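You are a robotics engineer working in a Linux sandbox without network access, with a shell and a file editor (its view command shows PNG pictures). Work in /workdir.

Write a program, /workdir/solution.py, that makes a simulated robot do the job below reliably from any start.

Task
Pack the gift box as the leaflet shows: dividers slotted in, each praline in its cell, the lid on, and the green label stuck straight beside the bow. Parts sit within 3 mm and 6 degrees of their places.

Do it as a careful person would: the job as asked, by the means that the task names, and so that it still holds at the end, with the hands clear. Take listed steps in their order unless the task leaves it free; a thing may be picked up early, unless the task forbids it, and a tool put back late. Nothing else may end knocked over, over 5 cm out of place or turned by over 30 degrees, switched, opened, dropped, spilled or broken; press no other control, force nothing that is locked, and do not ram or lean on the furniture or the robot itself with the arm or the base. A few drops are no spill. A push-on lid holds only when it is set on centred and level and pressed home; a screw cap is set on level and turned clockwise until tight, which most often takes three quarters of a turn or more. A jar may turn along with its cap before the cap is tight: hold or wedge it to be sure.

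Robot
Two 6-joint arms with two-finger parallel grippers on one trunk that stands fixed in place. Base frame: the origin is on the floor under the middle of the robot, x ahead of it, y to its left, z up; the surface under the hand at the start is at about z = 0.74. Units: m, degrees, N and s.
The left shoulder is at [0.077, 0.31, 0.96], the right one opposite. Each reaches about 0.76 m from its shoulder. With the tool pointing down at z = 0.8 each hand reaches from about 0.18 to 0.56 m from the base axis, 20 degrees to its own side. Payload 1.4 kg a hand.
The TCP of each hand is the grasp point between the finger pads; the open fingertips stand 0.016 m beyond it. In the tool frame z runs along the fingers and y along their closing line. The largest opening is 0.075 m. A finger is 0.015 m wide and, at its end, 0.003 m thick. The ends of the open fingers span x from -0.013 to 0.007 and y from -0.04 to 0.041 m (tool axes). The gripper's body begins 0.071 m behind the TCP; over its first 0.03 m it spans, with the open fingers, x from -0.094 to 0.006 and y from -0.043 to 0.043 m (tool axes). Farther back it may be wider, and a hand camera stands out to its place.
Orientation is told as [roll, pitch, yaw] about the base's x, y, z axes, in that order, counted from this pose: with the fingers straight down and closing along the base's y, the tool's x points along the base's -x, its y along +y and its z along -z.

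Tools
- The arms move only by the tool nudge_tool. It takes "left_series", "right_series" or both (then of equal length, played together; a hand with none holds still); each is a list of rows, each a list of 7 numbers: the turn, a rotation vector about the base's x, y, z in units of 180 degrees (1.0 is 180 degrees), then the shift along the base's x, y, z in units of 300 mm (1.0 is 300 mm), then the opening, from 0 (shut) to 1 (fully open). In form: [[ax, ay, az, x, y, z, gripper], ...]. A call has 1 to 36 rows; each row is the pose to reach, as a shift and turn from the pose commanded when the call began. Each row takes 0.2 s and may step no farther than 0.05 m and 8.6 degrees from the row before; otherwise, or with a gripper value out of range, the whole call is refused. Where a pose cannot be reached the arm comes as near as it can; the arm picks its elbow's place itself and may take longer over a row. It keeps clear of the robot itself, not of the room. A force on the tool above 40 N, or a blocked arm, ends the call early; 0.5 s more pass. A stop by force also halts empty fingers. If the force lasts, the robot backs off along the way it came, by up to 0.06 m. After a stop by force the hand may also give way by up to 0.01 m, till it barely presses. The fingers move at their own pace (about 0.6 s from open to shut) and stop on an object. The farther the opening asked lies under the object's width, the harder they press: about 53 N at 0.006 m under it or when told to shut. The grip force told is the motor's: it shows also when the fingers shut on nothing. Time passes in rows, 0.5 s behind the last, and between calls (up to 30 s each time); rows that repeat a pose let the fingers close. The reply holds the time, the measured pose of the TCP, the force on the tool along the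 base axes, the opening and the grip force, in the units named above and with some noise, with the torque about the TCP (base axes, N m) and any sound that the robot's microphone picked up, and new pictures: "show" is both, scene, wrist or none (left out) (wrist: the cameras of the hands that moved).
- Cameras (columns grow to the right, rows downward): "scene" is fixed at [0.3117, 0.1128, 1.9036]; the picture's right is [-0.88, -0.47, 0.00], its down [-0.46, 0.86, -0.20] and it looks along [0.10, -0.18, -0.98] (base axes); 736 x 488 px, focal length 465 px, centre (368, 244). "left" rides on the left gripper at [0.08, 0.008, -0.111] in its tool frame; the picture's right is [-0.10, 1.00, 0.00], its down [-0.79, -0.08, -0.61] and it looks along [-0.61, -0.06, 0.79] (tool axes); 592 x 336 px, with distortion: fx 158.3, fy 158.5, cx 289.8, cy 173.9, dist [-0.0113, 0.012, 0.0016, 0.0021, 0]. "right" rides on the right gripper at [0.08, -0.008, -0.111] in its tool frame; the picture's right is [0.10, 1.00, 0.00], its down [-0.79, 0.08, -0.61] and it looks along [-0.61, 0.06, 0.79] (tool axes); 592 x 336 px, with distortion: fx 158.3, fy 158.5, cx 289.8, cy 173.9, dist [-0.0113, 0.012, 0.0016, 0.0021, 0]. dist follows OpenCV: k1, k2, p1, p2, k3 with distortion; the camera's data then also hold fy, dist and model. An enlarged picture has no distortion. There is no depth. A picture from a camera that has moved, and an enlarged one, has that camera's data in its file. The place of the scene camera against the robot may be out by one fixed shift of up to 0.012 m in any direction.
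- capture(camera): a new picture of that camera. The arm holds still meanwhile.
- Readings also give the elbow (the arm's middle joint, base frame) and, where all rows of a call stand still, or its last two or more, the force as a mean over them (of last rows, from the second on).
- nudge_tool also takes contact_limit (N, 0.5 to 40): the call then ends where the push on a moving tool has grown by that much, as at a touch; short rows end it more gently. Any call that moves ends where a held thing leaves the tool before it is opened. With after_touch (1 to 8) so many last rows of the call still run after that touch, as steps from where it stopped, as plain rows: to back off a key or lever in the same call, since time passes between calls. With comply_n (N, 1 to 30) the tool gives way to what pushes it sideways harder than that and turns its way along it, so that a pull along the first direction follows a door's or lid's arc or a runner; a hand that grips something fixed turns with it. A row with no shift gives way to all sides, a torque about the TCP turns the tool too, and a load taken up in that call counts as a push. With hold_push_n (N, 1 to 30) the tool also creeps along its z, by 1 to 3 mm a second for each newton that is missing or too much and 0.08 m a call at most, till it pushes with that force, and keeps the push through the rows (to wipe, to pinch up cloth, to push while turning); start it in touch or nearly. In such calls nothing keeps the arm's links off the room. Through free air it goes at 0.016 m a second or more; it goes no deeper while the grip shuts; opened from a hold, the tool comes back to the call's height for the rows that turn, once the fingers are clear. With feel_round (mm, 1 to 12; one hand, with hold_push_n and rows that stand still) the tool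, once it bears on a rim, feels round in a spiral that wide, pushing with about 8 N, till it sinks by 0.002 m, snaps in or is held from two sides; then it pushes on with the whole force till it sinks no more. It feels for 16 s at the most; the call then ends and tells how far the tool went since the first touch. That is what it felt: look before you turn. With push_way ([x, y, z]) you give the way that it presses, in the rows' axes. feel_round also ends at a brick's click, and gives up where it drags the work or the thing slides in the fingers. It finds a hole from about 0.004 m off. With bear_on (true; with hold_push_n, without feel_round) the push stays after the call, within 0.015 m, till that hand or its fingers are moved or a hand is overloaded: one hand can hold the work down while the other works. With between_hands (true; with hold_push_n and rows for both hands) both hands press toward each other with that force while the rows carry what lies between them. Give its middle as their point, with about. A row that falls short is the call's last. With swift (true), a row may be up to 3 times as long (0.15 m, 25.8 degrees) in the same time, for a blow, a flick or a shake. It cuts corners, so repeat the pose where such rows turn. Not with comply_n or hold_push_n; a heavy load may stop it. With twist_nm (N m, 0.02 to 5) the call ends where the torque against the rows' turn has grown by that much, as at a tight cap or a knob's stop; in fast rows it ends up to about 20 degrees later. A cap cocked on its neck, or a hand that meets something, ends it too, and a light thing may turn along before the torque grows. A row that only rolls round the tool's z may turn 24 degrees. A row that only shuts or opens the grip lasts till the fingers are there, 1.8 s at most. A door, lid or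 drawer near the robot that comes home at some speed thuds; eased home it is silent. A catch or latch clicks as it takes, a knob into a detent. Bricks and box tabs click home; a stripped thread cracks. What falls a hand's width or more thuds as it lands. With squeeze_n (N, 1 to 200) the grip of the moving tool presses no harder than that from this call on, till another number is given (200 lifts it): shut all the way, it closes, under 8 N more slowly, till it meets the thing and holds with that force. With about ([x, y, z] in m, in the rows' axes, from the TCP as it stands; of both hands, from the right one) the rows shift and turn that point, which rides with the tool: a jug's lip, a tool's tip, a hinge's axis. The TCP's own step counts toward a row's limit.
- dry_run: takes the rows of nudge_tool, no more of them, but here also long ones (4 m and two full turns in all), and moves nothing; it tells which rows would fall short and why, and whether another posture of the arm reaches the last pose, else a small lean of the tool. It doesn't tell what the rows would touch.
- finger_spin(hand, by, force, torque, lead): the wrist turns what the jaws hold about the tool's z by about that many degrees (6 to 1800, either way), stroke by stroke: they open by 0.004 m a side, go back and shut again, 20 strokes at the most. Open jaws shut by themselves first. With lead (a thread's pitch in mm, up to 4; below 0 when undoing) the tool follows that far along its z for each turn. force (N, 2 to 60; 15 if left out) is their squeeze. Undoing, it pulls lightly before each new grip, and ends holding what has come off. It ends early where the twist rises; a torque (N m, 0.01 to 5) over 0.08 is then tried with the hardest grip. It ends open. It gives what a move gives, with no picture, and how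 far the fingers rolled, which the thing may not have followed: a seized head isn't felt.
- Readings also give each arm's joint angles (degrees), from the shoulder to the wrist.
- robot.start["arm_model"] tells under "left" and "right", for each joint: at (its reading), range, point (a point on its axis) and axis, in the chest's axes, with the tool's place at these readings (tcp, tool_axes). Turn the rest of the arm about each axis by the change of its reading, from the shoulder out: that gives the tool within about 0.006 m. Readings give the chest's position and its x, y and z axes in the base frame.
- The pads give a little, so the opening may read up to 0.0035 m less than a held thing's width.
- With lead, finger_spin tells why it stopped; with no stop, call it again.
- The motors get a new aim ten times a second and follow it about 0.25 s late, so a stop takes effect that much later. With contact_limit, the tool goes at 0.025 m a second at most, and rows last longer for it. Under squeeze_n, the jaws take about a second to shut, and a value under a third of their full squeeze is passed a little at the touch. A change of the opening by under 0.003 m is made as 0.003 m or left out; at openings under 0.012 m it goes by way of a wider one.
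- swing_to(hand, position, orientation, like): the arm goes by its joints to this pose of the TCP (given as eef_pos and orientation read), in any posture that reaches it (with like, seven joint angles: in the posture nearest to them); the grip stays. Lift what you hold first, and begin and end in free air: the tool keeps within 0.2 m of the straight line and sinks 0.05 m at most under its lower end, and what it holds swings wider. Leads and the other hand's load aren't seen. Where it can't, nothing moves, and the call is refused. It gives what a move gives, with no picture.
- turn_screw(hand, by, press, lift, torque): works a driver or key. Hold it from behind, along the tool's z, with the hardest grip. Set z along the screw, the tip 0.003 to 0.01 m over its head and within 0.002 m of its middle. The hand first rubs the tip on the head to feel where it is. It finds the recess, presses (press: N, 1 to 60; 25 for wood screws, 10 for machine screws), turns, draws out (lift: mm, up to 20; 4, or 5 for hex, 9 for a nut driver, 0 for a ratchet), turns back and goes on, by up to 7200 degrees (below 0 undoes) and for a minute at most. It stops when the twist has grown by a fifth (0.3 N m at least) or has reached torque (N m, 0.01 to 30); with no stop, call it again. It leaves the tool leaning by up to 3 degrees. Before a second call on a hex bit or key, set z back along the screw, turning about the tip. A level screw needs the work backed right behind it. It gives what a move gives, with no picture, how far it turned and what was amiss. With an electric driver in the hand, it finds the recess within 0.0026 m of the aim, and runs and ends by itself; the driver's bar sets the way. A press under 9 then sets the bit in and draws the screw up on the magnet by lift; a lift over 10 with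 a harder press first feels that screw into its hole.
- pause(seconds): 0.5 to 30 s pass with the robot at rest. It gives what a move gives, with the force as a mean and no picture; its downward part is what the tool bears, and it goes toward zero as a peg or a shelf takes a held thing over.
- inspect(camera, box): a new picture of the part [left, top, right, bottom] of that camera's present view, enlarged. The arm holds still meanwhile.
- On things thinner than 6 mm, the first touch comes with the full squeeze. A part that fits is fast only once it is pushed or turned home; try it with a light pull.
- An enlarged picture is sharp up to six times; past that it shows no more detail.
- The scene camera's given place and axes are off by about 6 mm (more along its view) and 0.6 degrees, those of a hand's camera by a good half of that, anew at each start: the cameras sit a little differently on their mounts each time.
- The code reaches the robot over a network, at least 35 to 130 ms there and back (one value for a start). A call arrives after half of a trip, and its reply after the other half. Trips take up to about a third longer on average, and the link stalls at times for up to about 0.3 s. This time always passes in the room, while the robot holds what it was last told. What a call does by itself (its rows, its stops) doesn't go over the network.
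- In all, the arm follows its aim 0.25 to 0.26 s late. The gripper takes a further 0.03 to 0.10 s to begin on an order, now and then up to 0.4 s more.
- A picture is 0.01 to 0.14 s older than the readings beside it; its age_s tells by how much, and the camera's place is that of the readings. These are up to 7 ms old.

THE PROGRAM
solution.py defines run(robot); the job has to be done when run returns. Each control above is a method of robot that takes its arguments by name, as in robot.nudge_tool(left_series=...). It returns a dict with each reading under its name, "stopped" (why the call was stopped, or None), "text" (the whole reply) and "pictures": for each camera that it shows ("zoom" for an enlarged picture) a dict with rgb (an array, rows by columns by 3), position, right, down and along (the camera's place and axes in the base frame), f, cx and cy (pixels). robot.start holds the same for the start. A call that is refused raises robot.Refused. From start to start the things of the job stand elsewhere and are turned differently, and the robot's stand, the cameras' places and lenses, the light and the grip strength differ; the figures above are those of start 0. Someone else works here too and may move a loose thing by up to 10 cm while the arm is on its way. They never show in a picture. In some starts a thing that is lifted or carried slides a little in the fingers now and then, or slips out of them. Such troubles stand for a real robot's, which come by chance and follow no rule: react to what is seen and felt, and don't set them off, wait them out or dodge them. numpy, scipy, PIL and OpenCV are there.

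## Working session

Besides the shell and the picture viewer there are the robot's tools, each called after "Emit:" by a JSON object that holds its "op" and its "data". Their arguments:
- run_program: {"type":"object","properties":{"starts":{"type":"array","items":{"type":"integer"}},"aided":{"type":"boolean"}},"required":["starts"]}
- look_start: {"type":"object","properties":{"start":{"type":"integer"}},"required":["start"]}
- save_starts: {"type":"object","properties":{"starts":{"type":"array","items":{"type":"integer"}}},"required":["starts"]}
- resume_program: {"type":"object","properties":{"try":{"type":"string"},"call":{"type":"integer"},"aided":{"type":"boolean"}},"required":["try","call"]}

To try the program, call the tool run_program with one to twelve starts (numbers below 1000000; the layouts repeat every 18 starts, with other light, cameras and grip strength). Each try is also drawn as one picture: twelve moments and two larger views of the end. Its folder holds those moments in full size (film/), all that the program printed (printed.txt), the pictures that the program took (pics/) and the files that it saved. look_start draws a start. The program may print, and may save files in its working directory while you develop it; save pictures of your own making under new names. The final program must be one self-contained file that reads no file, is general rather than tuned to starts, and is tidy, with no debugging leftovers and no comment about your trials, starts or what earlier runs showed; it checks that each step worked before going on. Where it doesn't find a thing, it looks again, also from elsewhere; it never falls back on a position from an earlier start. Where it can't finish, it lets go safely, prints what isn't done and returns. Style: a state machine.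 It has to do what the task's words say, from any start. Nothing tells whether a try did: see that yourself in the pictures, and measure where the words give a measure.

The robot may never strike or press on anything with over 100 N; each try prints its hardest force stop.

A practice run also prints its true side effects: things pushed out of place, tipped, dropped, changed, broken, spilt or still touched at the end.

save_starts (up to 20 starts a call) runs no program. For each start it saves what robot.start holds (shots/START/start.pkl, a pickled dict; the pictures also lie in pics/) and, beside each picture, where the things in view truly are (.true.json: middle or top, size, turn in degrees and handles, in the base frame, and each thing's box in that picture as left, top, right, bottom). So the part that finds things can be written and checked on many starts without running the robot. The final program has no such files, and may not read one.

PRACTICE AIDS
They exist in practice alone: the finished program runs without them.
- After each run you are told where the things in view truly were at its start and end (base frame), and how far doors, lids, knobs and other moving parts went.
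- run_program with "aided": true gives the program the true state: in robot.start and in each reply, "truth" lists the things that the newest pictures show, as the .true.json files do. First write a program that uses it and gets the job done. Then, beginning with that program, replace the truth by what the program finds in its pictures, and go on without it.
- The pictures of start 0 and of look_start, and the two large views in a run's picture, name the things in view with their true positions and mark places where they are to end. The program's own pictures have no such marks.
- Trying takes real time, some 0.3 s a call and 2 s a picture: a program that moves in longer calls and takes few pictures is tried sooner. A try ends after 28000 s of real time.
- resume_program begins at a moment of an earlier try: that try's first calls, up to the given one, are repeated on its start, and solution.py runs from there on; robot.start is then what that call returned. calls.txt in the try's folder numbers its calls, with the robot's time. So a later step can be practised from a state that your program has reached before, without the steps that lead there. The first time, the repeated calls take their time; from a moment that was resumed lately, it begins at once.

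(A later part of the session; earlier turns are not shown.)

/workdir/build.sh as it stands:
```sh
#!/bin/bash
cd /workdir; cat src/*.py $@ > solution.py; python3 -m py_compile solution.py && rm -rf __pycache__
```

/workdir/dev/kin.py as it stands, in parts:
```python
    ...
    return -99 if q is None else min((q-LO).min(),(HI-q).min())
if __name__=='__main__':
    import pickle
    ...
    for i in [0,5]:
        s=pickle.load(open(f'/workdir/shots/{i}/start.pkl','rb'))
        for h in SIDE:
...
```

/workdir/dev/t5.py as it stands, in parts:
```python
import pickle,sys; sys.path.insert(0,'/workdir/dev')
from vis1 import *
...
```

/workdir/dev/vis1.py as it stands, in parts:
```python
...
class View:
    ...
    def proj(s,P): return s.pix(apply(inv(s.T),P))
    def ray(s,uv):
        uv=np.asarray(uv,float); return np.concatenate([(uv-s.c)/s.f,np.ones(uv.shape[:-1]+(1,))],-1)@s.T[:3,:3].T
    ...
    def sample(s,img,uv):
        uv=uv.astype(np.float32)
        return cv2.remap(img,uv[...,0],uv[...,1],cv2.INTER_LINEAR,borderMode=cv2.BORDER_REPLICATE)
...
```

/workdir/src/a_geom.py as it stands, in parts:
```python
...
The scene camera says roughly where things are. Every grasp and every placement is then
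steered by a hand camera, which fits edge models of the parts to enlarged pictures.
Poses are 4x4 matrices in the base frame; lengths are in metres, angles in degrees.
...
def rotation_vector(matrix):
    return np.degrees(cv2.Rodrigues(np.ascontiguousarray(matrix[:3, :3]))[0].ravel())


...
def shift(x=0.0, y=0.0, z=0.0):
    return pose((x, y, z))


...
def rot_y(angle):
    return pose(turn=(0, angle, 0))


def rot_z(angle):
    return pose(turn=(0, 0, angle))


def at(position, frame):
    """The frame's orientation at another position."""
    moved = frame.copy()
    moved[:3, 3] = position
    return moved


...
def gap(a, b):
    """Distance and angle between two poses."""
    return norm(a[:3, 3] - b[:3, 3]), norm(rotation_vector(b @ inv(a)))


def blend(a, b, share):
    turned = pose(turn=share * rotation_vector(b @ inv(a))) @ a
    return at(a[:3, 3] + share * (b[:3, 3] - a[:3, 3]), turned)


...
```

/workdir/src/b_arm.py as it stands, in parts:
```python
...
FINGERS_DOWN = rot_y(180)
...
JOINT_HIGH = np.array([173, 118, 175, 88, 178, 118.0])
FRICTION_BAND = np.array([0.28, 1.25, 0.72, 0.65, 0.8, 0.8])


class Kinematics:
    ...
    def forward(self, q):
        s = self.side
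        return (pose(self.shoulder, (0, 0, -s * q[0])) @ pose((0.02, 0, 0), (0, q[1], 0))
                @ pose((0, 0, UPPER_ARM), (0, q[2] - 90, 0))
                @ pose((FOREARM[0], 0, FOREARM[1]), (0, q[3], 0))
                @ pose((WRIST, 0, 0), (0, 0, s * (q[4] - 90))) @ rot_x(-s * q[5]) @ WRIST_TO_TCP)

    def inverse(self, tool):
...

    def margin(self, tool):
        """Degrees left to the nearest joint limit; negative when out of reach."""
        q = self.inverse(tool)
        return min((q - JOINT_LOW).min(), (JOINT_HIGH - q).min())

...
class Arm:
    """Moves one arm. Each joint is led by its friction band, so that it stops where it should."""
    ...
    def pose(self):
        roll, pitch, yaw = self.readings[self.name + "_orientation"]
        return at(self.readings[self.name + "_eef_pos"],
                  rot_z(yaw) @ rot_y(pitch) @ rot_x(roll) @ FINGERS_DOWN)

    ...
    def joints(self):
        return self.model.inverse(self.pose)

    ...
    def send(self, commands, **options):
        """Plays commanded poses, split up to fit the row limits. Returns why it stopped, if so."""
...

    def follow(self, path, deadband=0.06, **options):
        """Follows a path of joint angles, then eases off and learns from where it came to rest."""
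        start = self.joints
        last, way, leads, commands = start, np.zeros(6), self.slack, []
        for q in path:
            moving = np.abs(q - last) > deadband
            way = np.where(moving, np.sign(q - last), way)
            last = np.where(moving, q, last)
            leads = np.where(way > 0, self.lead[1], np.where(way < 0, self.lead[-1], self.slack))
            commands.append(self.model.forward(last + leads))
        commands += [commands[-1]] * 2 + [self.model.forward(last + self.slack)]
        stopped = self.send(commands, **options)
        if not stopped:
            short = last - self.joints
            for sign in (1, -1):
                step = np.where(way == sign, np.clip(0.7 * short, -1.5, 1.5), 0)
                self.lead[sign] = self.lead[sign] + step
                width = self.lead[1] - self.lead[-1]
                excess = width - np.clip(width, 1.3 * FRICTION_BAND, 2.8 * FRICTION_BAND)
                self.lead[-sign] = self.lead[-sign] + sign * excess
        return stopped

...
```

Emit:
{"op": "run_program", "data": {"starts": [7]}}

```text
start 7: the program ran to its end; ended at 272 s after 180 calls; force stops 0; side effects: none; picture: runs/007_start7/film.png
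truly, at the start (base frame, m): praline box middle [0.402, -0.07, 0.756], turned -23.0 degrees; long divider middle [0.667, -0.334, 0.752], turned -93.0 degrees; short divider middle [0.588, -0.23, 0.752], turned -3.0 degrees; short divider middle [0.586, -0.28, 0.752], turned -3.0 degrees; short divider middle [0.584, -0.33, 0.752], turned -3.0 degrees; short divider middle [0.581, -0.38, 0.752], turned -3.0 degrees; short divider middle [0.579, -0.43, 0.752], turned -3.0 degrees; dark dome praline middle [0.403, 0.257, 0.751], turned -135.0 degrees; dark dome praline middle [0.305, 0.164, 0.751], turned -17.0 degrees; white nut praline middle [0.684, 0.273, 0.749], turned -1.0 degrees; white nut praline middle [0.63, 0.253, 0.754], turned -4.0 degrees; square milk praline middle [0.416, 0.42, 0.75], turned -163.0 degrees; square milk praline middle [0.497, 0.29, 0.755], turned 1.0 degrees; pink fluted praline middle [0.555, 0.193, 0.756], turned -89.0 degrees; pink fluted praline middle [0.556, 0.136, 0.756], turned -89.0 degrees; green pistachio praline middle [0.645, 0.197, 0.753], turned -46.0 degrees
truly, at the end (base frame, m): praline box middle [0.402, -0.07, 0.756], turned -23.0 degrees; long divider middle [0.661, -0.333, 0.752], turned -94.0 degrees; short divider middle [0.586, -0.228, 0.752], turned -4.0 degrees; short divider middle [0.582, -0.278, 0.752], turned -4.0 degrees; short divider middle [0.579, -0.328, 0.752], turned -4.0 degrees; short divider middle [0.575, -0.378, 0.752], turned -4.0 degrees; short divider middle [0.572, -0.428, 0.752], turned -4.0 degrees; dark dome praline middle [0.403, 0.257, 0.751], turned -135.0 degrees; dark dome praline middle [0.305, 0.164, 0.751], turned -17.0 degrees; white nut praline middle [0.684, 0.273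, 0.749], turned -1.0 degrees; white nut praline middle [0.63, 0.253, 0.754], turned -4.0 degrees; square milk praline middle [0.416, 0.42, 0.75], turned -163.0 degrees; square milk praline middle [0.497, 0.29, 0.755], turned 1.0 degrees; pink fluted praline middle [0.555, 0.193, 0.756], turned -89.0 degrees; pink fluted praline middle [0.556, 0.136, 0.756], turned -89.0 degrees; green pistachio praline middle [0.645, 0.197, 0.753], turned -46.0 degrees
0 5.4/0.8 0.8/0.1 3.3/0.5 1.9/0.3 0.9/0.2
1 1.6/0.3 1.6/0.2 1.9/0.3 2.7/0.3 3.4/0.4
2 1.2/0.3 1.1/0.3 0.8/0.2 1.1/0.1 1.6/0.2
0 0.5/0.1 0.5/0.1 0.5/0.1 0.2/0.0 0.3/0.0
1 2.8/0.6 0.9/0.1 1.5/0.2 1.2/0.4 0.5/0.1
2 2.7/0.5 3.1/0.4 2.0/0.2 1.2/0.1 2.6/0.4
0 1.4/0.3 1.9/0.4 1.2/0.2 0.8/0.2 0.5/0.2
1 1.2/0.4 0.9/0.3 1.0/0.2 0.9/0.2 1.2/0.2
2 1.9/0.2 2.2/0.4 0.5/0.1 0.8/0.0 0.7/0.1
0 3.6/0.5 1.7/0.1 0.9/0.4 1.4/0.0 1.3/0.1
1 0.9/0.3 0.8/0.1 0.8/0.2 0.6/0.5 0.2/0.3
2 1.4/0.3 2.1/0.1 2.6/0.6 0.5/0.2 0.5/0.1
[0.29 1.03 0.67 0.55 0.62 0.41] [-0.41 -1.16 -0.93 -0.66 -0.56 -0.66]
0 1.5/0.5 0.3/0.2 1.1/0.1 1.0/0.3 1.7/0.4
1 2.7/0.4 1.2/0.3 1.3/0.2 0.9/0.2 1.2/0.2
2 0.7/0.4 2.4/0.2 0.5/0.2 0.4/0.2 0.8/0.3
0 1.2/0.1 3.3/0.5 1.8/0.2 2.0/0.2 1.9/0.3
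1 2.5/0.3 1.0/0.2 0.6/0.3 2.6/0.4 2.4/0.3
2 1.1/0.1 0.8/0.5 0.5/0.2 0.5/0.1 1.4/0.3
0 0.9/0.2 1.6/0.3 0.7/0.1 0.7/0.1 1.6/0.1
1 0.8/0.1 0.9/0.0 0.9/0.1 2.2/0.1 2.1/0.1
2 0.8/0.1 2.9/0.5 1.9/0.3 2.2/0.4 1.9/0.3
0 0.8/0.3 2.7/0.5 1.1/0.2 1.0/0.2 1.0/0.1
1 1.4/0.2 1.0/0.1 1.5/0.2 0.9/0.2 1.2/0.2
2 1.5/0.3 1.3/0.2 0.7/0.0 0.7/0.1 0.6/0.0
[0.33 0.91 0.93 0.42 0.58 0.48] [-0.45 -1.36 -0.67 -0.94 -0.66 -0.58]
0 12.9/1.8 18.5/2.4 9.2/0.4 21.6/3.5 2.2/0.1
1 9.8/1.5 10.0/1.4 5.5/0.7 13.6/1.9 10.1/1.2
2 30.5/3.9 7.2/1.3 20.7/3.3 34.3/5.5 36.3/5.7
0 42.8/9.8 29.4/7.7 24.3/6.3 17.5/4.5 9.3/2.8
1 6.0/1.8 7.7/0.2 4.2/0.3 0.6/0.1 5.7/0.8
2 1.5/0.3 1.3/0.3 0.7/0.3 2.7/0.5 3.6/0.5
0 6.8/1.2 2.0/0.1 1.7/0.2 2.4/0.3 2.5/0.3
1 6.2/1.3 1.6/0.4 1.2/0.3 1.2/0.2 0.6/0.1
2 5.0/0.6 1.8/0.3 0.8/0.2 0.4/0.1 0.7/0.1
0 4.8/0.3 3.2/0.5 2.2/0.3 3.4/0.5 4.2/0.4
1 1.0/0.2 2.3/0.4 0.5/0.2 1.0/0.2 1.5/0.2
2 3.1/0.4 1.2/0.1 2.4/0.2 1.4/0.3 4.9/0.6
[0.32 1.45 0.72 0.83 0.47 0.48] [-0.47 -1.41 -1.09 -0.99 -0.71 -0.58]
```

```bash
cd /workdir; python3 - <<'E'
import pickle,numpy as np
np.set_printoptions(precision=2,suppress=True,linewidth=220,floatmode='fixed',sign=' ')
L=pickle.load(open('runs/007_start7/log.pkl','rb'))
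for k in list(range(0,14))+list(range(25,30))+list(range(120,136)):
    q0,t,q1,l=L[k]; lead=np.where(t-q0>.06,l[1],np.where(t-q0<-.06,l[-1],(l[1]+l[-1])/2))
    print(k,'want',t-q0,'lead',lead,'moved',q1-q0, t[1:4] if k>=120 else '')
E
```

```text
0 want [ 61.57  14.76   9.82 -37.24   8.58  60.13] lead [ 0.28  1.25  0.72 -0.65  0.80  0.80] moved [ 61.67  15.02  10.39 -37.29   8.62  60.53] 
1 want [-0.09 -0.25 -0.57  0.05 -0.04 -0.40] lead [-0.28 -1.25 -1.12  0.02 -0.01 -0.80] moved [-0.15 -0.11 -0.67 -0.02 -0.07 -0.55] 
2 want [ 0.05 -0.14  0.10  0.07  0.03  0.15] lead [-0.01 -1.35  0.72  0.65 -0.01  0.52] moved [-0.07  0.03  0.43  0.01 -0.04  0.20] 
3 want [ 0.12 -0.17 -0.34  0.06  0.07 -0.05] lead [ 0.21 -1.47 -1.05  0.69  0.77 -0.10] moved [ 0.14 -0.24 -0.58  0.21  0.35  0.04] 
4 want [-0.02  0.08  0.25 -0.15 -0.28 -0.09] lead [-0.02  1.07  0.48 -0.62 -0.80 -0.69] moved [ 0.01  0.36  0.04 -0.10 -0.27 -0.14] 
5 want [ 0.76 -0.80  0.46  0.41 -0.23  1.03] lead [ 0.20 -1.41  0.63  0.59 -0.81  0.49] moved [ 0.76 -0.75  0.22  0.45 -0.28  1.21] 
6 want [ 0.00 -0.05  0.24 -0.04  0.05 -0.18] lead [-0.02 -0.29  0.80 -0.05 -0.10 -0.68] moved [-0.09 -0.02 -0.05  0.12  0.06 -0.46] 
7 want [ 0.09 -0.02  0.29 -0.16 -0.01  0.28] lead [ 0.20 -0.29  1.00 -0.65 -0.10  0.56] moved [ 0.03 -0.03  0.55 -0.16 -0.03  0.37] 
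8 want [ 0.06  0.01 -0.26  0.00  0.02 -0.09] lead [ 0.00 -0.29 -0.88 -0.05 -0.10 -0.55] moved [-0.06  0.03 -0.69  0.16  0.00 -0.04] 
9 want [ 0.12 -0.01  0.43 -0.16  0.02 -0.05] lead [ 0.24 -0.29  0.82 -0.65 -0.10 -0.04] moved [ 0.14  0.01  0.92 -0.29  0.01  0.04] 
10 want [-0.15 -0.24 -0.38 -0.07 -0.28 -0.50] lead [-0.24 -1.45 -0.58 -0.56 -0.77 -0.58] moved [-0.20 -0.37 -0.16 -0.08 -0.51 -0.77] 
11 want [ 0.05  0.13 -0.21  0.01  0.24  0.26] lead [ 0.01  0.87 -0.73  0.00  0.58  0.64] moved [ 0.00 -0.01  0.01 -0.04 -0.04  0.19] 
12 want [ 0.05  0.14 -0.23  0.05  0.28  0.07] lead [ 0.01  0.97 -0.89  0.00  0.77  0.70] moved [-0.01 -0.04 -0.07  0.01  0.38  0.17] 
13 want [ 0.05  0.18 -0.16  0.04 -0.10 -0.09] lead [ 0.01  1.10 -1.00  0.00 -0.61 -0.41] moved [ 0.01  0.26 -0.29 -0.05 -0.10 -0.10] 
25 want [-0.17 -0.80  1.17 -0.37 -0.29 -0.14] lead [-0.27 -1.10  0.59 -0.48 -0.84 -0.44] moved [-0.14 -0.69  1.41 -0.32 -0.49 -0.38] 
26 want [-0.03 -0.11 -0.24 -0.05  0.20  0.24] lead [ 0.01 -1.18 -1.05  0.06  0.70  0.76] moved [ 0.03 -0.03 -0.72  0.02  0.16  0.13] 
27 want [-0.06 -0.08  0.48 -0.07  0.04  0.11] lead [-0.29 -1.24  0.43 -0.52  0.02  0.84] moved [-0.04  0.04  0.12 -0.00  0.07  0.17] 
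28 want [-0.02 -0.12  0.36 -0.07 -0.02 -0.07] lead [ 0.00 -1.32  0.68 -0.57  0.02 -0.28] moved [ 0.08 -0.39  0.62 -0.09  0.03 -0.01] 
29 want [-0.10  0.27 -0.26  0.02 -0.05 -0.06] lead [-0.31  1.14 -0.72  0.05  0.02 -0.32] moved [-0.16  0.47 -0.06  0.03 -0.05 -0.00] 
120 want [ -37.82   56.48  -98.23   17.38   -7.74 -112.10] lead [-0.45  0.91 -0.67  0.42 -0.66 -0.58] moved [ -38.03   56.47 -100.24   17.60   -7.67 -111.96] [ 78.68  20.44  56.87]
121 want [ 0.20  0.01  2.01 -0.22 -0.08 -0.14] lead [ 0.33 -0.22  1.68 -0.94 -0.71 -0.68] moved [ 0.14  1.53  2.19  0.47 -0.04 -0.21] [ 78.68  20.44  56.87]
122 want [ 0.06 -1.52 -0.18 -0.69 -0.04  0.07] lead [ 0.38 -1.36  0.61 -1.42 -0.08  0.48] moved [ 0.06 -0.29 -0.67 -1.03  0.01  0.10] [ 78.68  20.44  56.87]
123 want [ 0.01 -1.23  0.49  0.33 -0.05 -0.04] lead [ 0.04 -2.22  1.89  0.26 -0.08 -0.09] moved [-0.07  0.71 -0.12  2.46 -0.06 -0.04] [ 78.68  20.44  56.87]
124 want [ 0.07 -1.94  0.61 -2.13  0.01  0.01] lead [ 0.38 -3.58  2.32 -2.07 -0.08 -0.09] moved [ 0.04 -2.29  1.81 -3.10  0.06 -0.01] [ 78.68  20.44  56.87]
125 want [ 0.99  2.18 -4.08  2.37 -0.19  0.42] lead [ 0.41 -0.08  0.51 -0.55 -0.74  0.46] moved [ 1.15  0.50 -2.26  0.78 -0.26  0.35] [ 80.51  17.55  58.27]
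126 want [-0.16  1.67 -1.82  1.59  0.07  0.07] lead [-0.31  1.10 -0.77  0.57  0.58  0.50] moved [ 0.05  0.23 -0.56  0.42  0.05  0.04] [ 80.51  17.55  58.27]
127 want [-0.21  1.45 -1.27  1.17  0.02  0.03] lead [-0.46  2.11 -1.65  1.38 -0.05 -0.05] moved [-0.19 -0.53  3.57 -1.03 -0.09 -0.05] [ 80.51  17.55  58.27]
128 want [-0.03  1.98 -4.84  2.20  0.10  0.09] lead [-0.09  3.49 -3.15  2.88  0.59  0.53] moved [-0.04  1.22 -1.09  1.07  0.16  0.19] [ 80.51  17.55  58.27]
129 want [ 0.01  0.76 -3.75  1.13 -0.06 -0.11] lead [-0.09  4.03 -4.65  3.67 -0.70 -0.63] moved [ 0.02 -0.72 -2.64  0.36 -0.07 -0.26] [ 80.51  17.55  58.27]
130 want [-0.12  3.24 -4.91  3.01 -0.19 -0.06] lead [-0.47  5.07 -5.43  4.21 -0.69 -0.00] moved [-0.07  2.25  2.41  0.59 -0.13  0.07] [ 82.26  13.76  60.52]
131 want [-0.05  0.98 -7.31  2.42 -0.06 -0.13] lead [-0.12  5.76 -6.93  5.71 -0.73 -0.52] moved [-0.07 -1.29 -1.78  0.34 -0.33  0.04] [ 82.26  13.76  60.52]
132 want [ 0.02  2.27 -5.53  2.08  0.27 -0.17] lead [-0.12  7.26 -8.43  7.16  0.55 -0.64] moved [-0.06 -0.70  3.38 -0.56 -0.09 -0.10] [ 82.26  13.76  60.52]
133 want [ 0.08  2.97 -8.91  2.63  0.36 -0.07] lead [ 0.27  8.76 -9.93  8.66  0.80 -0.69] moved [-0.02  0.48  1.06  0.67  0.33 -0.14] [ 82.26  13.76  60.52]
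134 want [ 0.10  2.50 -9.97  1.97  0.04  0.07] lead [  0.34  10.26 -11.43  10.04   0.14   0.52] moved [ 0.12 -1.59  3.33 -1.55  0.03  0.19] [ 82.26  13.76  60.52]
135 want [  0.74 -30.27  49.60 -25.76   1.01   1.17] lead [  0.33   8.26 -10.92   9.72   0.83   0.43] moved [  0.60 -20.47  39.35 -15.48   1.07   1.27] [ 47.91  76.67  31.24]
```

```bash
cd /workdir; python3 - <<'E'
s=open('src/b_arm.py').read()
s=s.replace('''    def margin(self, tool):''','''    def nearest(self, tool, q, free, height_weight=1.0):
        """Joint angles that put the TCP at the tool's position, moving only the free joints."""
        def miss(angles):
            now = self.forward(angles)
            return np.r_[(tool[:3, 3] - now[:3, 3]) * [1e3, 1e3, 1e3 * height_weight],
                         rotation_vector(tool @ inv(now)) * [0.3, 0.3, 1.5]]
        q = q.copy()
        for _ in range(2):
            error = miss(q)
            slopes = np.array([error - miss(q + 0.01 * np.eye(6)[j]) for j in free]).T / 0.01
            q[free] += np.linalg.lstsq(slopes, error, rcond=None)[0]
        return q

    def margin(self, tool):''')
s=s.replace('''FRICTION_BAND = np.array([0.28, 1.25, 0.72, 0.65, 0.8, 0.8])
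''','''FRICTION_BAND = np.array([0.3, 1.15, 0.75, 0.62, 0.65, 0.6])
ALL_BUT_ELBOW, SMOOTH_JOINTS = [0, 1, 3, 4, 5], [0, 3, 4, 5]
''')
a=s.index('    def follow'); 
s=s[:a]+'''    def follow(self, path, **options):
        """Follows a path of joint angles, then eases off and learns from where it came to rest."""
        last, way, commands = self.joints, np.zeros(6), []
        for q in path:
            moving = np.abs(q - last) > 0.06
            way = np.where(moving, np.sign(q - last), way)
            last = np.where(moving, q, last)
            leads = np.where(way > 0, self.lead[1], np.where(way < 0, self.lead[-1], self.slack))
            commands.append(self.model.forward(last + leads))
        commands += [commands[-1]] * 2 + [self.model.forward(last + self.slack)]
        stopped = self.send(commands, **options)
        if not stopped:
            lesson = np.clip(0.5 * (last - self.joints), -0.25, 0.25)
            for sign in (1, -1):
                learned = self.lead[sign] + np.where(way == sign, lesson, 0)
                self.lead[sign] = sign * np.clip(sign * learned, 0.4 * FRICTION_BAND, 1.9 * FRICTION_BAND)
        return stopped

    def line(self, *targets, step=0.03, **options):
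        """Moves the TCP along straight lines, at most step metres per row."""
        path, last = [], self.pose
        for target in targets:
            distance, angle = gap(last, target)
            count = int(max(distance / step, angle / 6)) + 1
            path += [self.model.inverse(blend(last, target, (k + 1) / count)) for k in range(count)]
            last = target
        return self.follow(path, **options)

    def creep(self, target, step=0.003, **options):
        """A short, slow and exact move. The elbow, which sticks and jumps, stays as it is."""
        start, q, path = self.pose, self.joints, []
        count = int(gap(start, target)[0] / step) + 1
        for k in range(count):
            q = self.model.nearest(blend(start, target, (k + 1) / count), q, ALL_BUT_ELBOW)
            path.append(q)
        return self.follow(path, **options)

    def settle(self, target, sideways=0.0005, height=0.0015, tries=6):
        """Repeats small corrections, each with the smoothest joints that can make it."""
        for _ in range(tries):
            off = target[:3, 3] - self.pose[:3, 3]
            turn = rotation_vector(target @ inv(self.pose))
            if norm(turn[:2]) > 1.3 or norm(off) > 0.008:
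                self.line(target, step=0.01)
            elif abs(off[2]) > height:
                self.creep(target)
            elif norm(off[:2]) > sideways or abs(turn[2]) > 0.3:
                self.follow([self.model.nearest(target, self.joints, SMOOTH_JOINTS, 0.05)])
            else:
                break

    def swing(self, target):
        """Goes by the joints, in free air. This also tells where the command stands."""
        turn = target @ inv(FINGERS_DOWN)
        angles = np.degrees([np.arctan2(turn[2, 1], turn[2, 2]), -np.arcsin(turn[2, 0]),
                             np.arctan2(turn[1, 0], turn[0, 0])])
        self.readings.update(self.robot.swing_to(
            hand=self.name, position=target[:3, 3].tolist(), orientation=angles.tolist(),
            like=np.insert(self.model.inverse(target), 2, 0).tolist()))
        self.command = target
'''
open('src/b_arm.py','w').write(s)
E
cat > dev/e4.py <<'E'
import pickle
def run(robot):
    rd=dict(robot.start); a=Arm(robot,rd,'right'); rng=np.random.default_rng(1); log=[]
    a.swing(a.pose); print(rd['text'][:60],gap(a.pose,a.command))
    def e(T): 
        o=(a.pose[:3,3]-T[:3,3])*1e3; r=rotation_vector(a.pose@inv(T)); return '[%4.1f %4.1f %4.1f|%.1f %4.1f]'%(*o,norm(r[:2]),r[2])
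    for c,tilt,yaw in (([.30,-.25,.82],15,0),([.30,-.25,.82],0,-75),([.58,-.42,.84],40,0)):
        T0=at(c,rot_z(0)@rot_y(-tilt)@rot_z(yaw)@FINGERS_DOWN)
        for k in range(7):
            T=pose(rng.normal(size=3)*[.01,.04,.003])@T0
            a.line(T); o=[e(T)]; t=rd['time_s']; a.settle(T); o+=[e(T),'%.0fs'%(rd['time_s']-t)]
            T=pose(rng.normal(size=3)*.0015)@T; t=rd['time_s']; a.settle(T); o+=[e(T),'%.0fs'%(rd['time_s']-t)]
            T=shift(z=-.012)@T; a.creep(T); o.append(e(T)); T=shift(z=-.008)@T; a.creep(T); o.append(e(T))
            rd.update(robot.pause(seconds=2)); o.append(e(T))
            print(*o)
        print(np.round(a.lead[1],2),np.round(a.lead[-1],2),np.round(a.joints))
E
./build.sh dev/e4.py
```

```text
(no output)
```

Emit:
{"op": "run_program", "data": {"starts": [7], "aided": true}}

```text
start 7: the program ran to its end; ended at 413 s after 244 calls; force stops 0; side effects: none; picture: runs/008_start7/film.png
truly, at the start (base frame, m): praline box middle [0.402, -0.07, 0.756], turned -23.0 degrees; long divider middle [0.667, -0.334, 0.752], turned -93.0 degrees; short divider middle [0.588, -0.23, 0.752], turned -3.0 degrees; short divider middle [0.586, -0.28, 0.752], turned -3.0 degrees; short divider middle [0.584, -0.33, 0.752], turned -3.0 degrees; short divider middle [0.581, -0.38, 0.752], turned -3.0 degrees; short divider middle [0.579, -0.43, 0.752], turned -3.0 degrees; dark dome praline middle [0.403, 0.257, 0.751], turned -135.0 degrees; dark dome praline middle [0.305, 0.164, 0.751], turned -17.0 degrees; white nut praline middle [0.684, 0.273, 0.749], turned -1.0 degrees; white nut praline middle [0.63, 0.253, 0.754], turned -4.0 degrees; square milk praline middle [0.416, 0.42, 0.75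], turned -163.0 degrees; square milk praline middle [0.497, 0.29, 0.755], turned 1.0 degrees; pink fluted praline middle [0.555, 0.193, 0.756], turned -89.0 degrees; pink fluted praline middle [0.556, 0.136, 0.756], turned -89.0 degrees; green pistachio praline middle [0.645, 0.197, 0.753], turned -46.0 degrees
truly, at the end (base frame, m): praline box middle [0.402, -0.07, 0.756], turned -23.0 degrees; long divider middle [0.667, -0.334, 0.752], turned -93.0 degrees; short divider middle [0.588, -0.23, 0.752], turned -3.0 degrees; short divider middle [0.586, -0.28, 0.752], turned -3.0 degrees; short divider middle [0.584, -0.33, 0.752], turned -3.0 degrees; short divider middle [0.581, -0.38, 0.752], turned -3.0 degrees; short divider middle [0.579, -0.43, 0.752], turned -3.0 degrees; dark dome praline middle [0.403, 0.257, 0.751], turned -135.0 degrees; dark dome praline middle [0.305, 0.164, 0.751], turned -17.0 degrees; white nut praline middle [0.684, 0.273, 0.749], turned -1.0 degrees; white nut praline middle [0.63, 0.253, 0.754], turned -4.0 degrees; square milk praline middle [0.416, 0.42, 0.75], turned -163.0 degrees; square milk praline middle [0.497, 0.29, 0.755], turned 1.0 degrees; pink fluted praline middle [0.555, 0.193, 0.756], turned -89.0 degrees; pink fluted praline middle [0.556, 0.136, 0.756], turned -89.0 degrees; green pistachio praline middle [0.645, 0.197, 0.753], turned -46.0 degrees
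.   6. 144.  18.  89.  -4.]
[-1.6  0.6 -1.6|0.4  0.2] [ 0.0 -0.0  0.1|0.2  0.1] 7s [-0.1 -0.1  0.9|0.2  0.1] 0s [ 0.3 -0.3  1.2|1.0 -0.2] [ 1.8 -1.4  1.2|1.4 -0.4] [ 1.9 -1.4  1.2|1.4 -0.4]
[ 0.6  0.2  2.3|0.3  0.3] [ 0.3 -0.1  0.0|0.4 -0.0] 7s [ 0.2 -0.2  0.8|0.7 -0.1] 7s [-0.0 -0.1  0.4|1.9 -0.0] [ 0.7 -0.0  0.1|2.4 -0.1] [ 0.7 -0.0  0.1|2.4 -0.1]
[-1.4  1.4 -0.4|0.2 -0.3] [ 0.5 -0.3 -0.2|0.5 -0.1] 9s [ 0.0  0.1  0.4|0.6 -0.0] 3s [-1.5 -0.3 -1.0|1.3 -0.4] [ 0.6 -0.5 -0.4|1.4  0.1] [ 0.6 -0.6 -0.4|1.4  0.1]
[ 0.6  1.4 -1.1|0.3  0.4] [ 0.3 -0.3 -1.1|0.1 -0.1] 2s [ 0.0 -0.3 -0.4|0.5  0.0] 8s [ 0.5 -0.0  0.0|1.5  0.1] [ 1.5 -0.4  0.7|2.0  0.0] [ 1.6 -0.4  0.7|2.0  0.0]
[ 2.8 -0.7  1.3|0.7  0.1] [ 0.2 -0.2 -1.1|0.3 -0.1] 6s [-0.3 -0.3 -0.6|0.2  0.0] 1s [ 0.1  1.1  0.2|1.1 -0.1] [ 1.9  0.6  1.5|1.2 -0.0] [ 1.9  0.6  1.5|1.2 -0.0]
[ 3.6  0.3  1.4|0.4 -0.1] [-0.4  0.0  0.1|0.6  0.0] 9s [ 0.4 -0.2  1.5|0.3 -0.0] 7s [ 0.3  0.4 -0.9|1.7  0.1] [ 0.5  0.3  0.9|2.3  0.0] [ 0.4  0.3  0.8|2.3  0.0]
[-1.5 -2.6 -2.4|0.4 -0.2] [-0.3 -0.2 -0.8|0.8  0.0] 3s [-0.1 -0.0  1.1|0.9 -0.1] 3s [ 0.9  0.1 -0.7|0.2  0.0] [-0.4  0.6  0.6|1.3  0.1] [-0.3  0.5  0.7|1.3  0.0]
[0.51 0.73 0.79 0.6  0.6  0.44] [-0.31 -0.89 -1.01 -0.72 -0.73 -0.45] [ -3.  12. 136.  33.  90.  72.]
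[ 0.5 -0.4  7.3|0.5 -0.2] [ 0.4 -0.2 -0.1|0.0  0.2] 6s [ 0.2 -0.3 -1.5|0.2  0.0] 7s [ 1.1 -0.8  1.9|0.3 -0.0] [ 0.9 -0.9  1.1|0.8 -0.1] [ 0.8 -0.9  1.1|0.8 -0.1]
[-0.7 -2.3 -5.3|0.4 -0.2] [ 0.3  0.0 -1.4|0.1 -0.1] 6s [ 0.3  0.3  1.1|0.4 -0.0] 4s [-0.8  0.5 -0.2|1.3  0.1] [-0.6  1.1 -1.8|1.7  0.1] [-0.5  1.1 -1.6|1.7  0.1]
[ 2.5 -3.0  4.6|0.7 -0.4] [-0.2  0.7  0.7|0.3  0.1] 9s [-0.0 -0.0  0.2|0.0 -0.1] 3s [ 2.1 -0.1  2.2|0.1  0.0] [ 0.6  1.3  1.0|0.7  0.1] [ 0.5  1.3  0.9|0.7  0.0]
[ 0.7  3.7  2.2|0.2  0.3] [-0.1 -0.4 -1.1|0.1  0.0] 9s [ 0.5 -0.1 -1.5|0.3 -0.1] 7s [ 1.2 -0.4  2.3|0.2  0.1] [ 1.0 -1.4  0.1|0.6 -0.1] [ 1.0 -1.5  0.1|0.6 -0.1]
[-2.2 -2.0  1.2|0.1 -0.3] [ 0.4 -0.1 -1.0|0.3  0.0] 8s [ 0.0 -0.2  1.1|0.5 -0.1] 9s [ 3.0 -1.5  3.7|0.8 -0.1] [ 0.1 -0.6  1.4|0.3 -0.0] [ 0.1 -0.3  1.3|0.3 -0.0]
[-0.2 -1.2  3.0|0.6 -0.0] [ 0.2  0.4 -1.4|0.3 -0.1] 8s [-0.2  1.0  0.2|0.6  0.1] 9s [-0.2  0.0 -2.1|0.0  0.0] [ 1.9 -0.6  3.1|0.4 -0.1] [ 1.9 -0.6  3.1|0.4 -0.1]
[-2.4 -2.3  0.8|0.0 -0.2] [-0.1 -0.1 -0.5|0.3 -0.0] 6s [ 0.8 -0.0  1.5|0.4  0.0] 8s [ 0.7 -0.2  1.8|0.2 -0.0] [ 0.0  0.5  0.4|0.8 -0.0] [ 0.2  0.5  0.6|0.8 -0.0]
[0.47 1.76 0.65 0.98 0.62 0.46] [-0.4  -1.8  -1.42 -0.41 -0.71 -0.48] [-21.  50.  78.  15.  77. -16.]
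```

```bash
cd /workdir; head -12 runs/008*/printed.txt
```

```text
time_s: 0.8
left_eef_pos: [0.2348, 0.4926, 0.9769]
left_orie (np.float64(0.00014142135623733317), np.float64(0.10000000000019954))
[-3.1  0.3 -3.7|1.0  0.1] [ 0.4 -0.2  0.9|0.3  0.1] 2s [ 0.1 -0.1  0.2|0.1  0.1] 3s [-0.0 -0.5 -1.4|1.7 -0.1] [ 1.0  0.2  0.9|1.9 -0.1] [ 1.0 -0.1  0.8|1.9 -0.1]
[ 2.3  0.3  2.0|0.5 -0.1] [-0.1 -0.2 -0.4|0.4  0.0] 2s [-0.2  0.2 -1.0|0.2  0.1] 3s [ 0.2  0.3 -0.6|1.5 -0.0] [ 0.9  0.2  1.3|1.8  0.1] [ 0.9  0.2  1.3|1.8  0.1]
[ 0.4  0.1  0.7|0.2 -0.0] [ 0.4  0.1  0.7|0.2 -0.0] 0s [-0.2  0.1  1.3|0.2 -0.0] 1s [ 2.0 -0.4 -0.7|1.0 -0.3] [-0.7 -0.0  0.2|2.4  0.1] [-0.7 -0.0  0.3|2.4  0.1]
[-0.8  0.6  0.9|0.4  0.2] [-0.5  0.1  0.9|0.4 -0.1] 3s [-0.2 -0.3 -0.6|0.5  0.3] 3s [ 1.2  0.2  0.9|0.4 -0.1] [-1.1  0.3 -0.3|1.9  0.0] [-1.1  0.4 -0.3|1.9  0.0]
[ 0.4  0.2  1.3|0.2 -0.4] [ 0.2  0.1  1.3|0.1 -0.3] 9s [ 0.3 -0.1  0.9|0.2 -0.1] 6s [ 0.0  0.2 -0.4|2.0 -0.1] [ 0.4  0.6  0.8|2.6  0.2] [ 0.3  0.3  0.8|2.7  0.2]
[ 0.9  0.8 -0.6|0.0  0.1] [ 0.2 -0.3 -0.8|0.2  0.0] 4s [ 0.3 -0.5 -0.6|0.6  0.1] 9s [ 1.9  0.8  0.7|0.1 -0.1] [ 1.5  1.0  0.4|0.9 -0.1] [ 1.4  1.1  0.3|0.9  0.0]
[-2.5 -0.2 -2.4|0.2 -0.0] [-1.2 -0.6 -0.0|0.4 -0.1] 9s [-0.5 -0.0  0.9|0.6 -0.0] 9s [ 1.8 -0.8  0.9|0.3 -0.2] [-0.0  0.7 -0.6|1.7  0.2] [-0.0  0.7 -0.6|1.7  0.2]
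[0.39 0.69 0.56 0.66 0.69 0.55] [-0.34 -0.57 -0.67 -0.62 -0.76 -0.36] [ -4.   6. 144.  18.  89.  -4.]
[-1.6  0.6 -1.6|0.4  0.2] [ 0.0 -0.0  0.1|0.2  0.1] 7s [-0.1 -0.1  0.9|0.2  0.1] 0s [ 0.3 -0.3  1.2|1.0 -0.2] [ 1.8 -1.4  1.2|1.4 -0.4] [ 1.9 -1.4  1.2|1.4 -0.4]
```

```bash
cd /workdir
cat > dev/m1.py <<'E'
import pickle,sys,json; sys.path.insert(0,'/workdir/dev')
from vis1 import *
def top(v,z,x0,x1,y0,y1,res):
    xs=np.arange(x1,x0,-res);ys=np.arange(y1,y0,-res);X,Y=np.meshgrid(xs,ys,indexing='ij')
    return v.sample(v.rgb,v.proj(np.stack([X,Y,X*0+z],-1)))[:,:,::-1].astype(np.uint8).copy()
if __name__=='__main__':
  ims=[]
  for i in (4,7,10,14,5,8):
    v=View(pickle.load(open(f'/workdir/shots/{i}/start.pkl','rb'))['pictures']['scene'])
    im=top(v,.75,0,.9,-.75,.65,.002)
    for x in np.arange(0,.9,.1): cv2.line(im,(0,int((.9-x)/.002)),(700,int((.9-x)/.002)),(255,255,0),1); cv2.putText(im,'%.1f'%x,(2,int((.9-x)/.002)-2),0,.4,(0,255,255))
    for y in np.arange(-.7,.65,.1): cv2.line(im,(int((.65-y)/.002),0),(int((.65-y)/.002),450),(255,255,0),1); cv2.putText(im,'%.1f'%y,(int((.65-y)/.002)+2,445),0,.4,(0,255,255))
    ims.append(im[:450,:700])
  cv2.imwrite('/workdir/tmp/a.png',np.vstack([np.hstack(ims[k:k+2]) for k in (0,2,4)]))
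  def tri(obs):
    A=0;b=0
    for i,uv in obs:
        v=View(pickle.load(open(f'/workdir/shots/{i}/start.pkl','rb'))['pictures']['scene']);d=v.ray(uv);d/=np.linalg.norm(d);M=np.eye(3)-np.outer(d,d);A=A+M;b=b+M@v.T[:3,3]
    return np.linalg.solve(A,b)
  print('block corner',tri([(8,(201,401)),(5,(163,362)),(10,(562,364)),(15,(532,415)),(7,(645,245))]))
E
python3 dev/m1.py
```

```text
block corner [ 0.16475482 -0.42551002  0.85328055]
```

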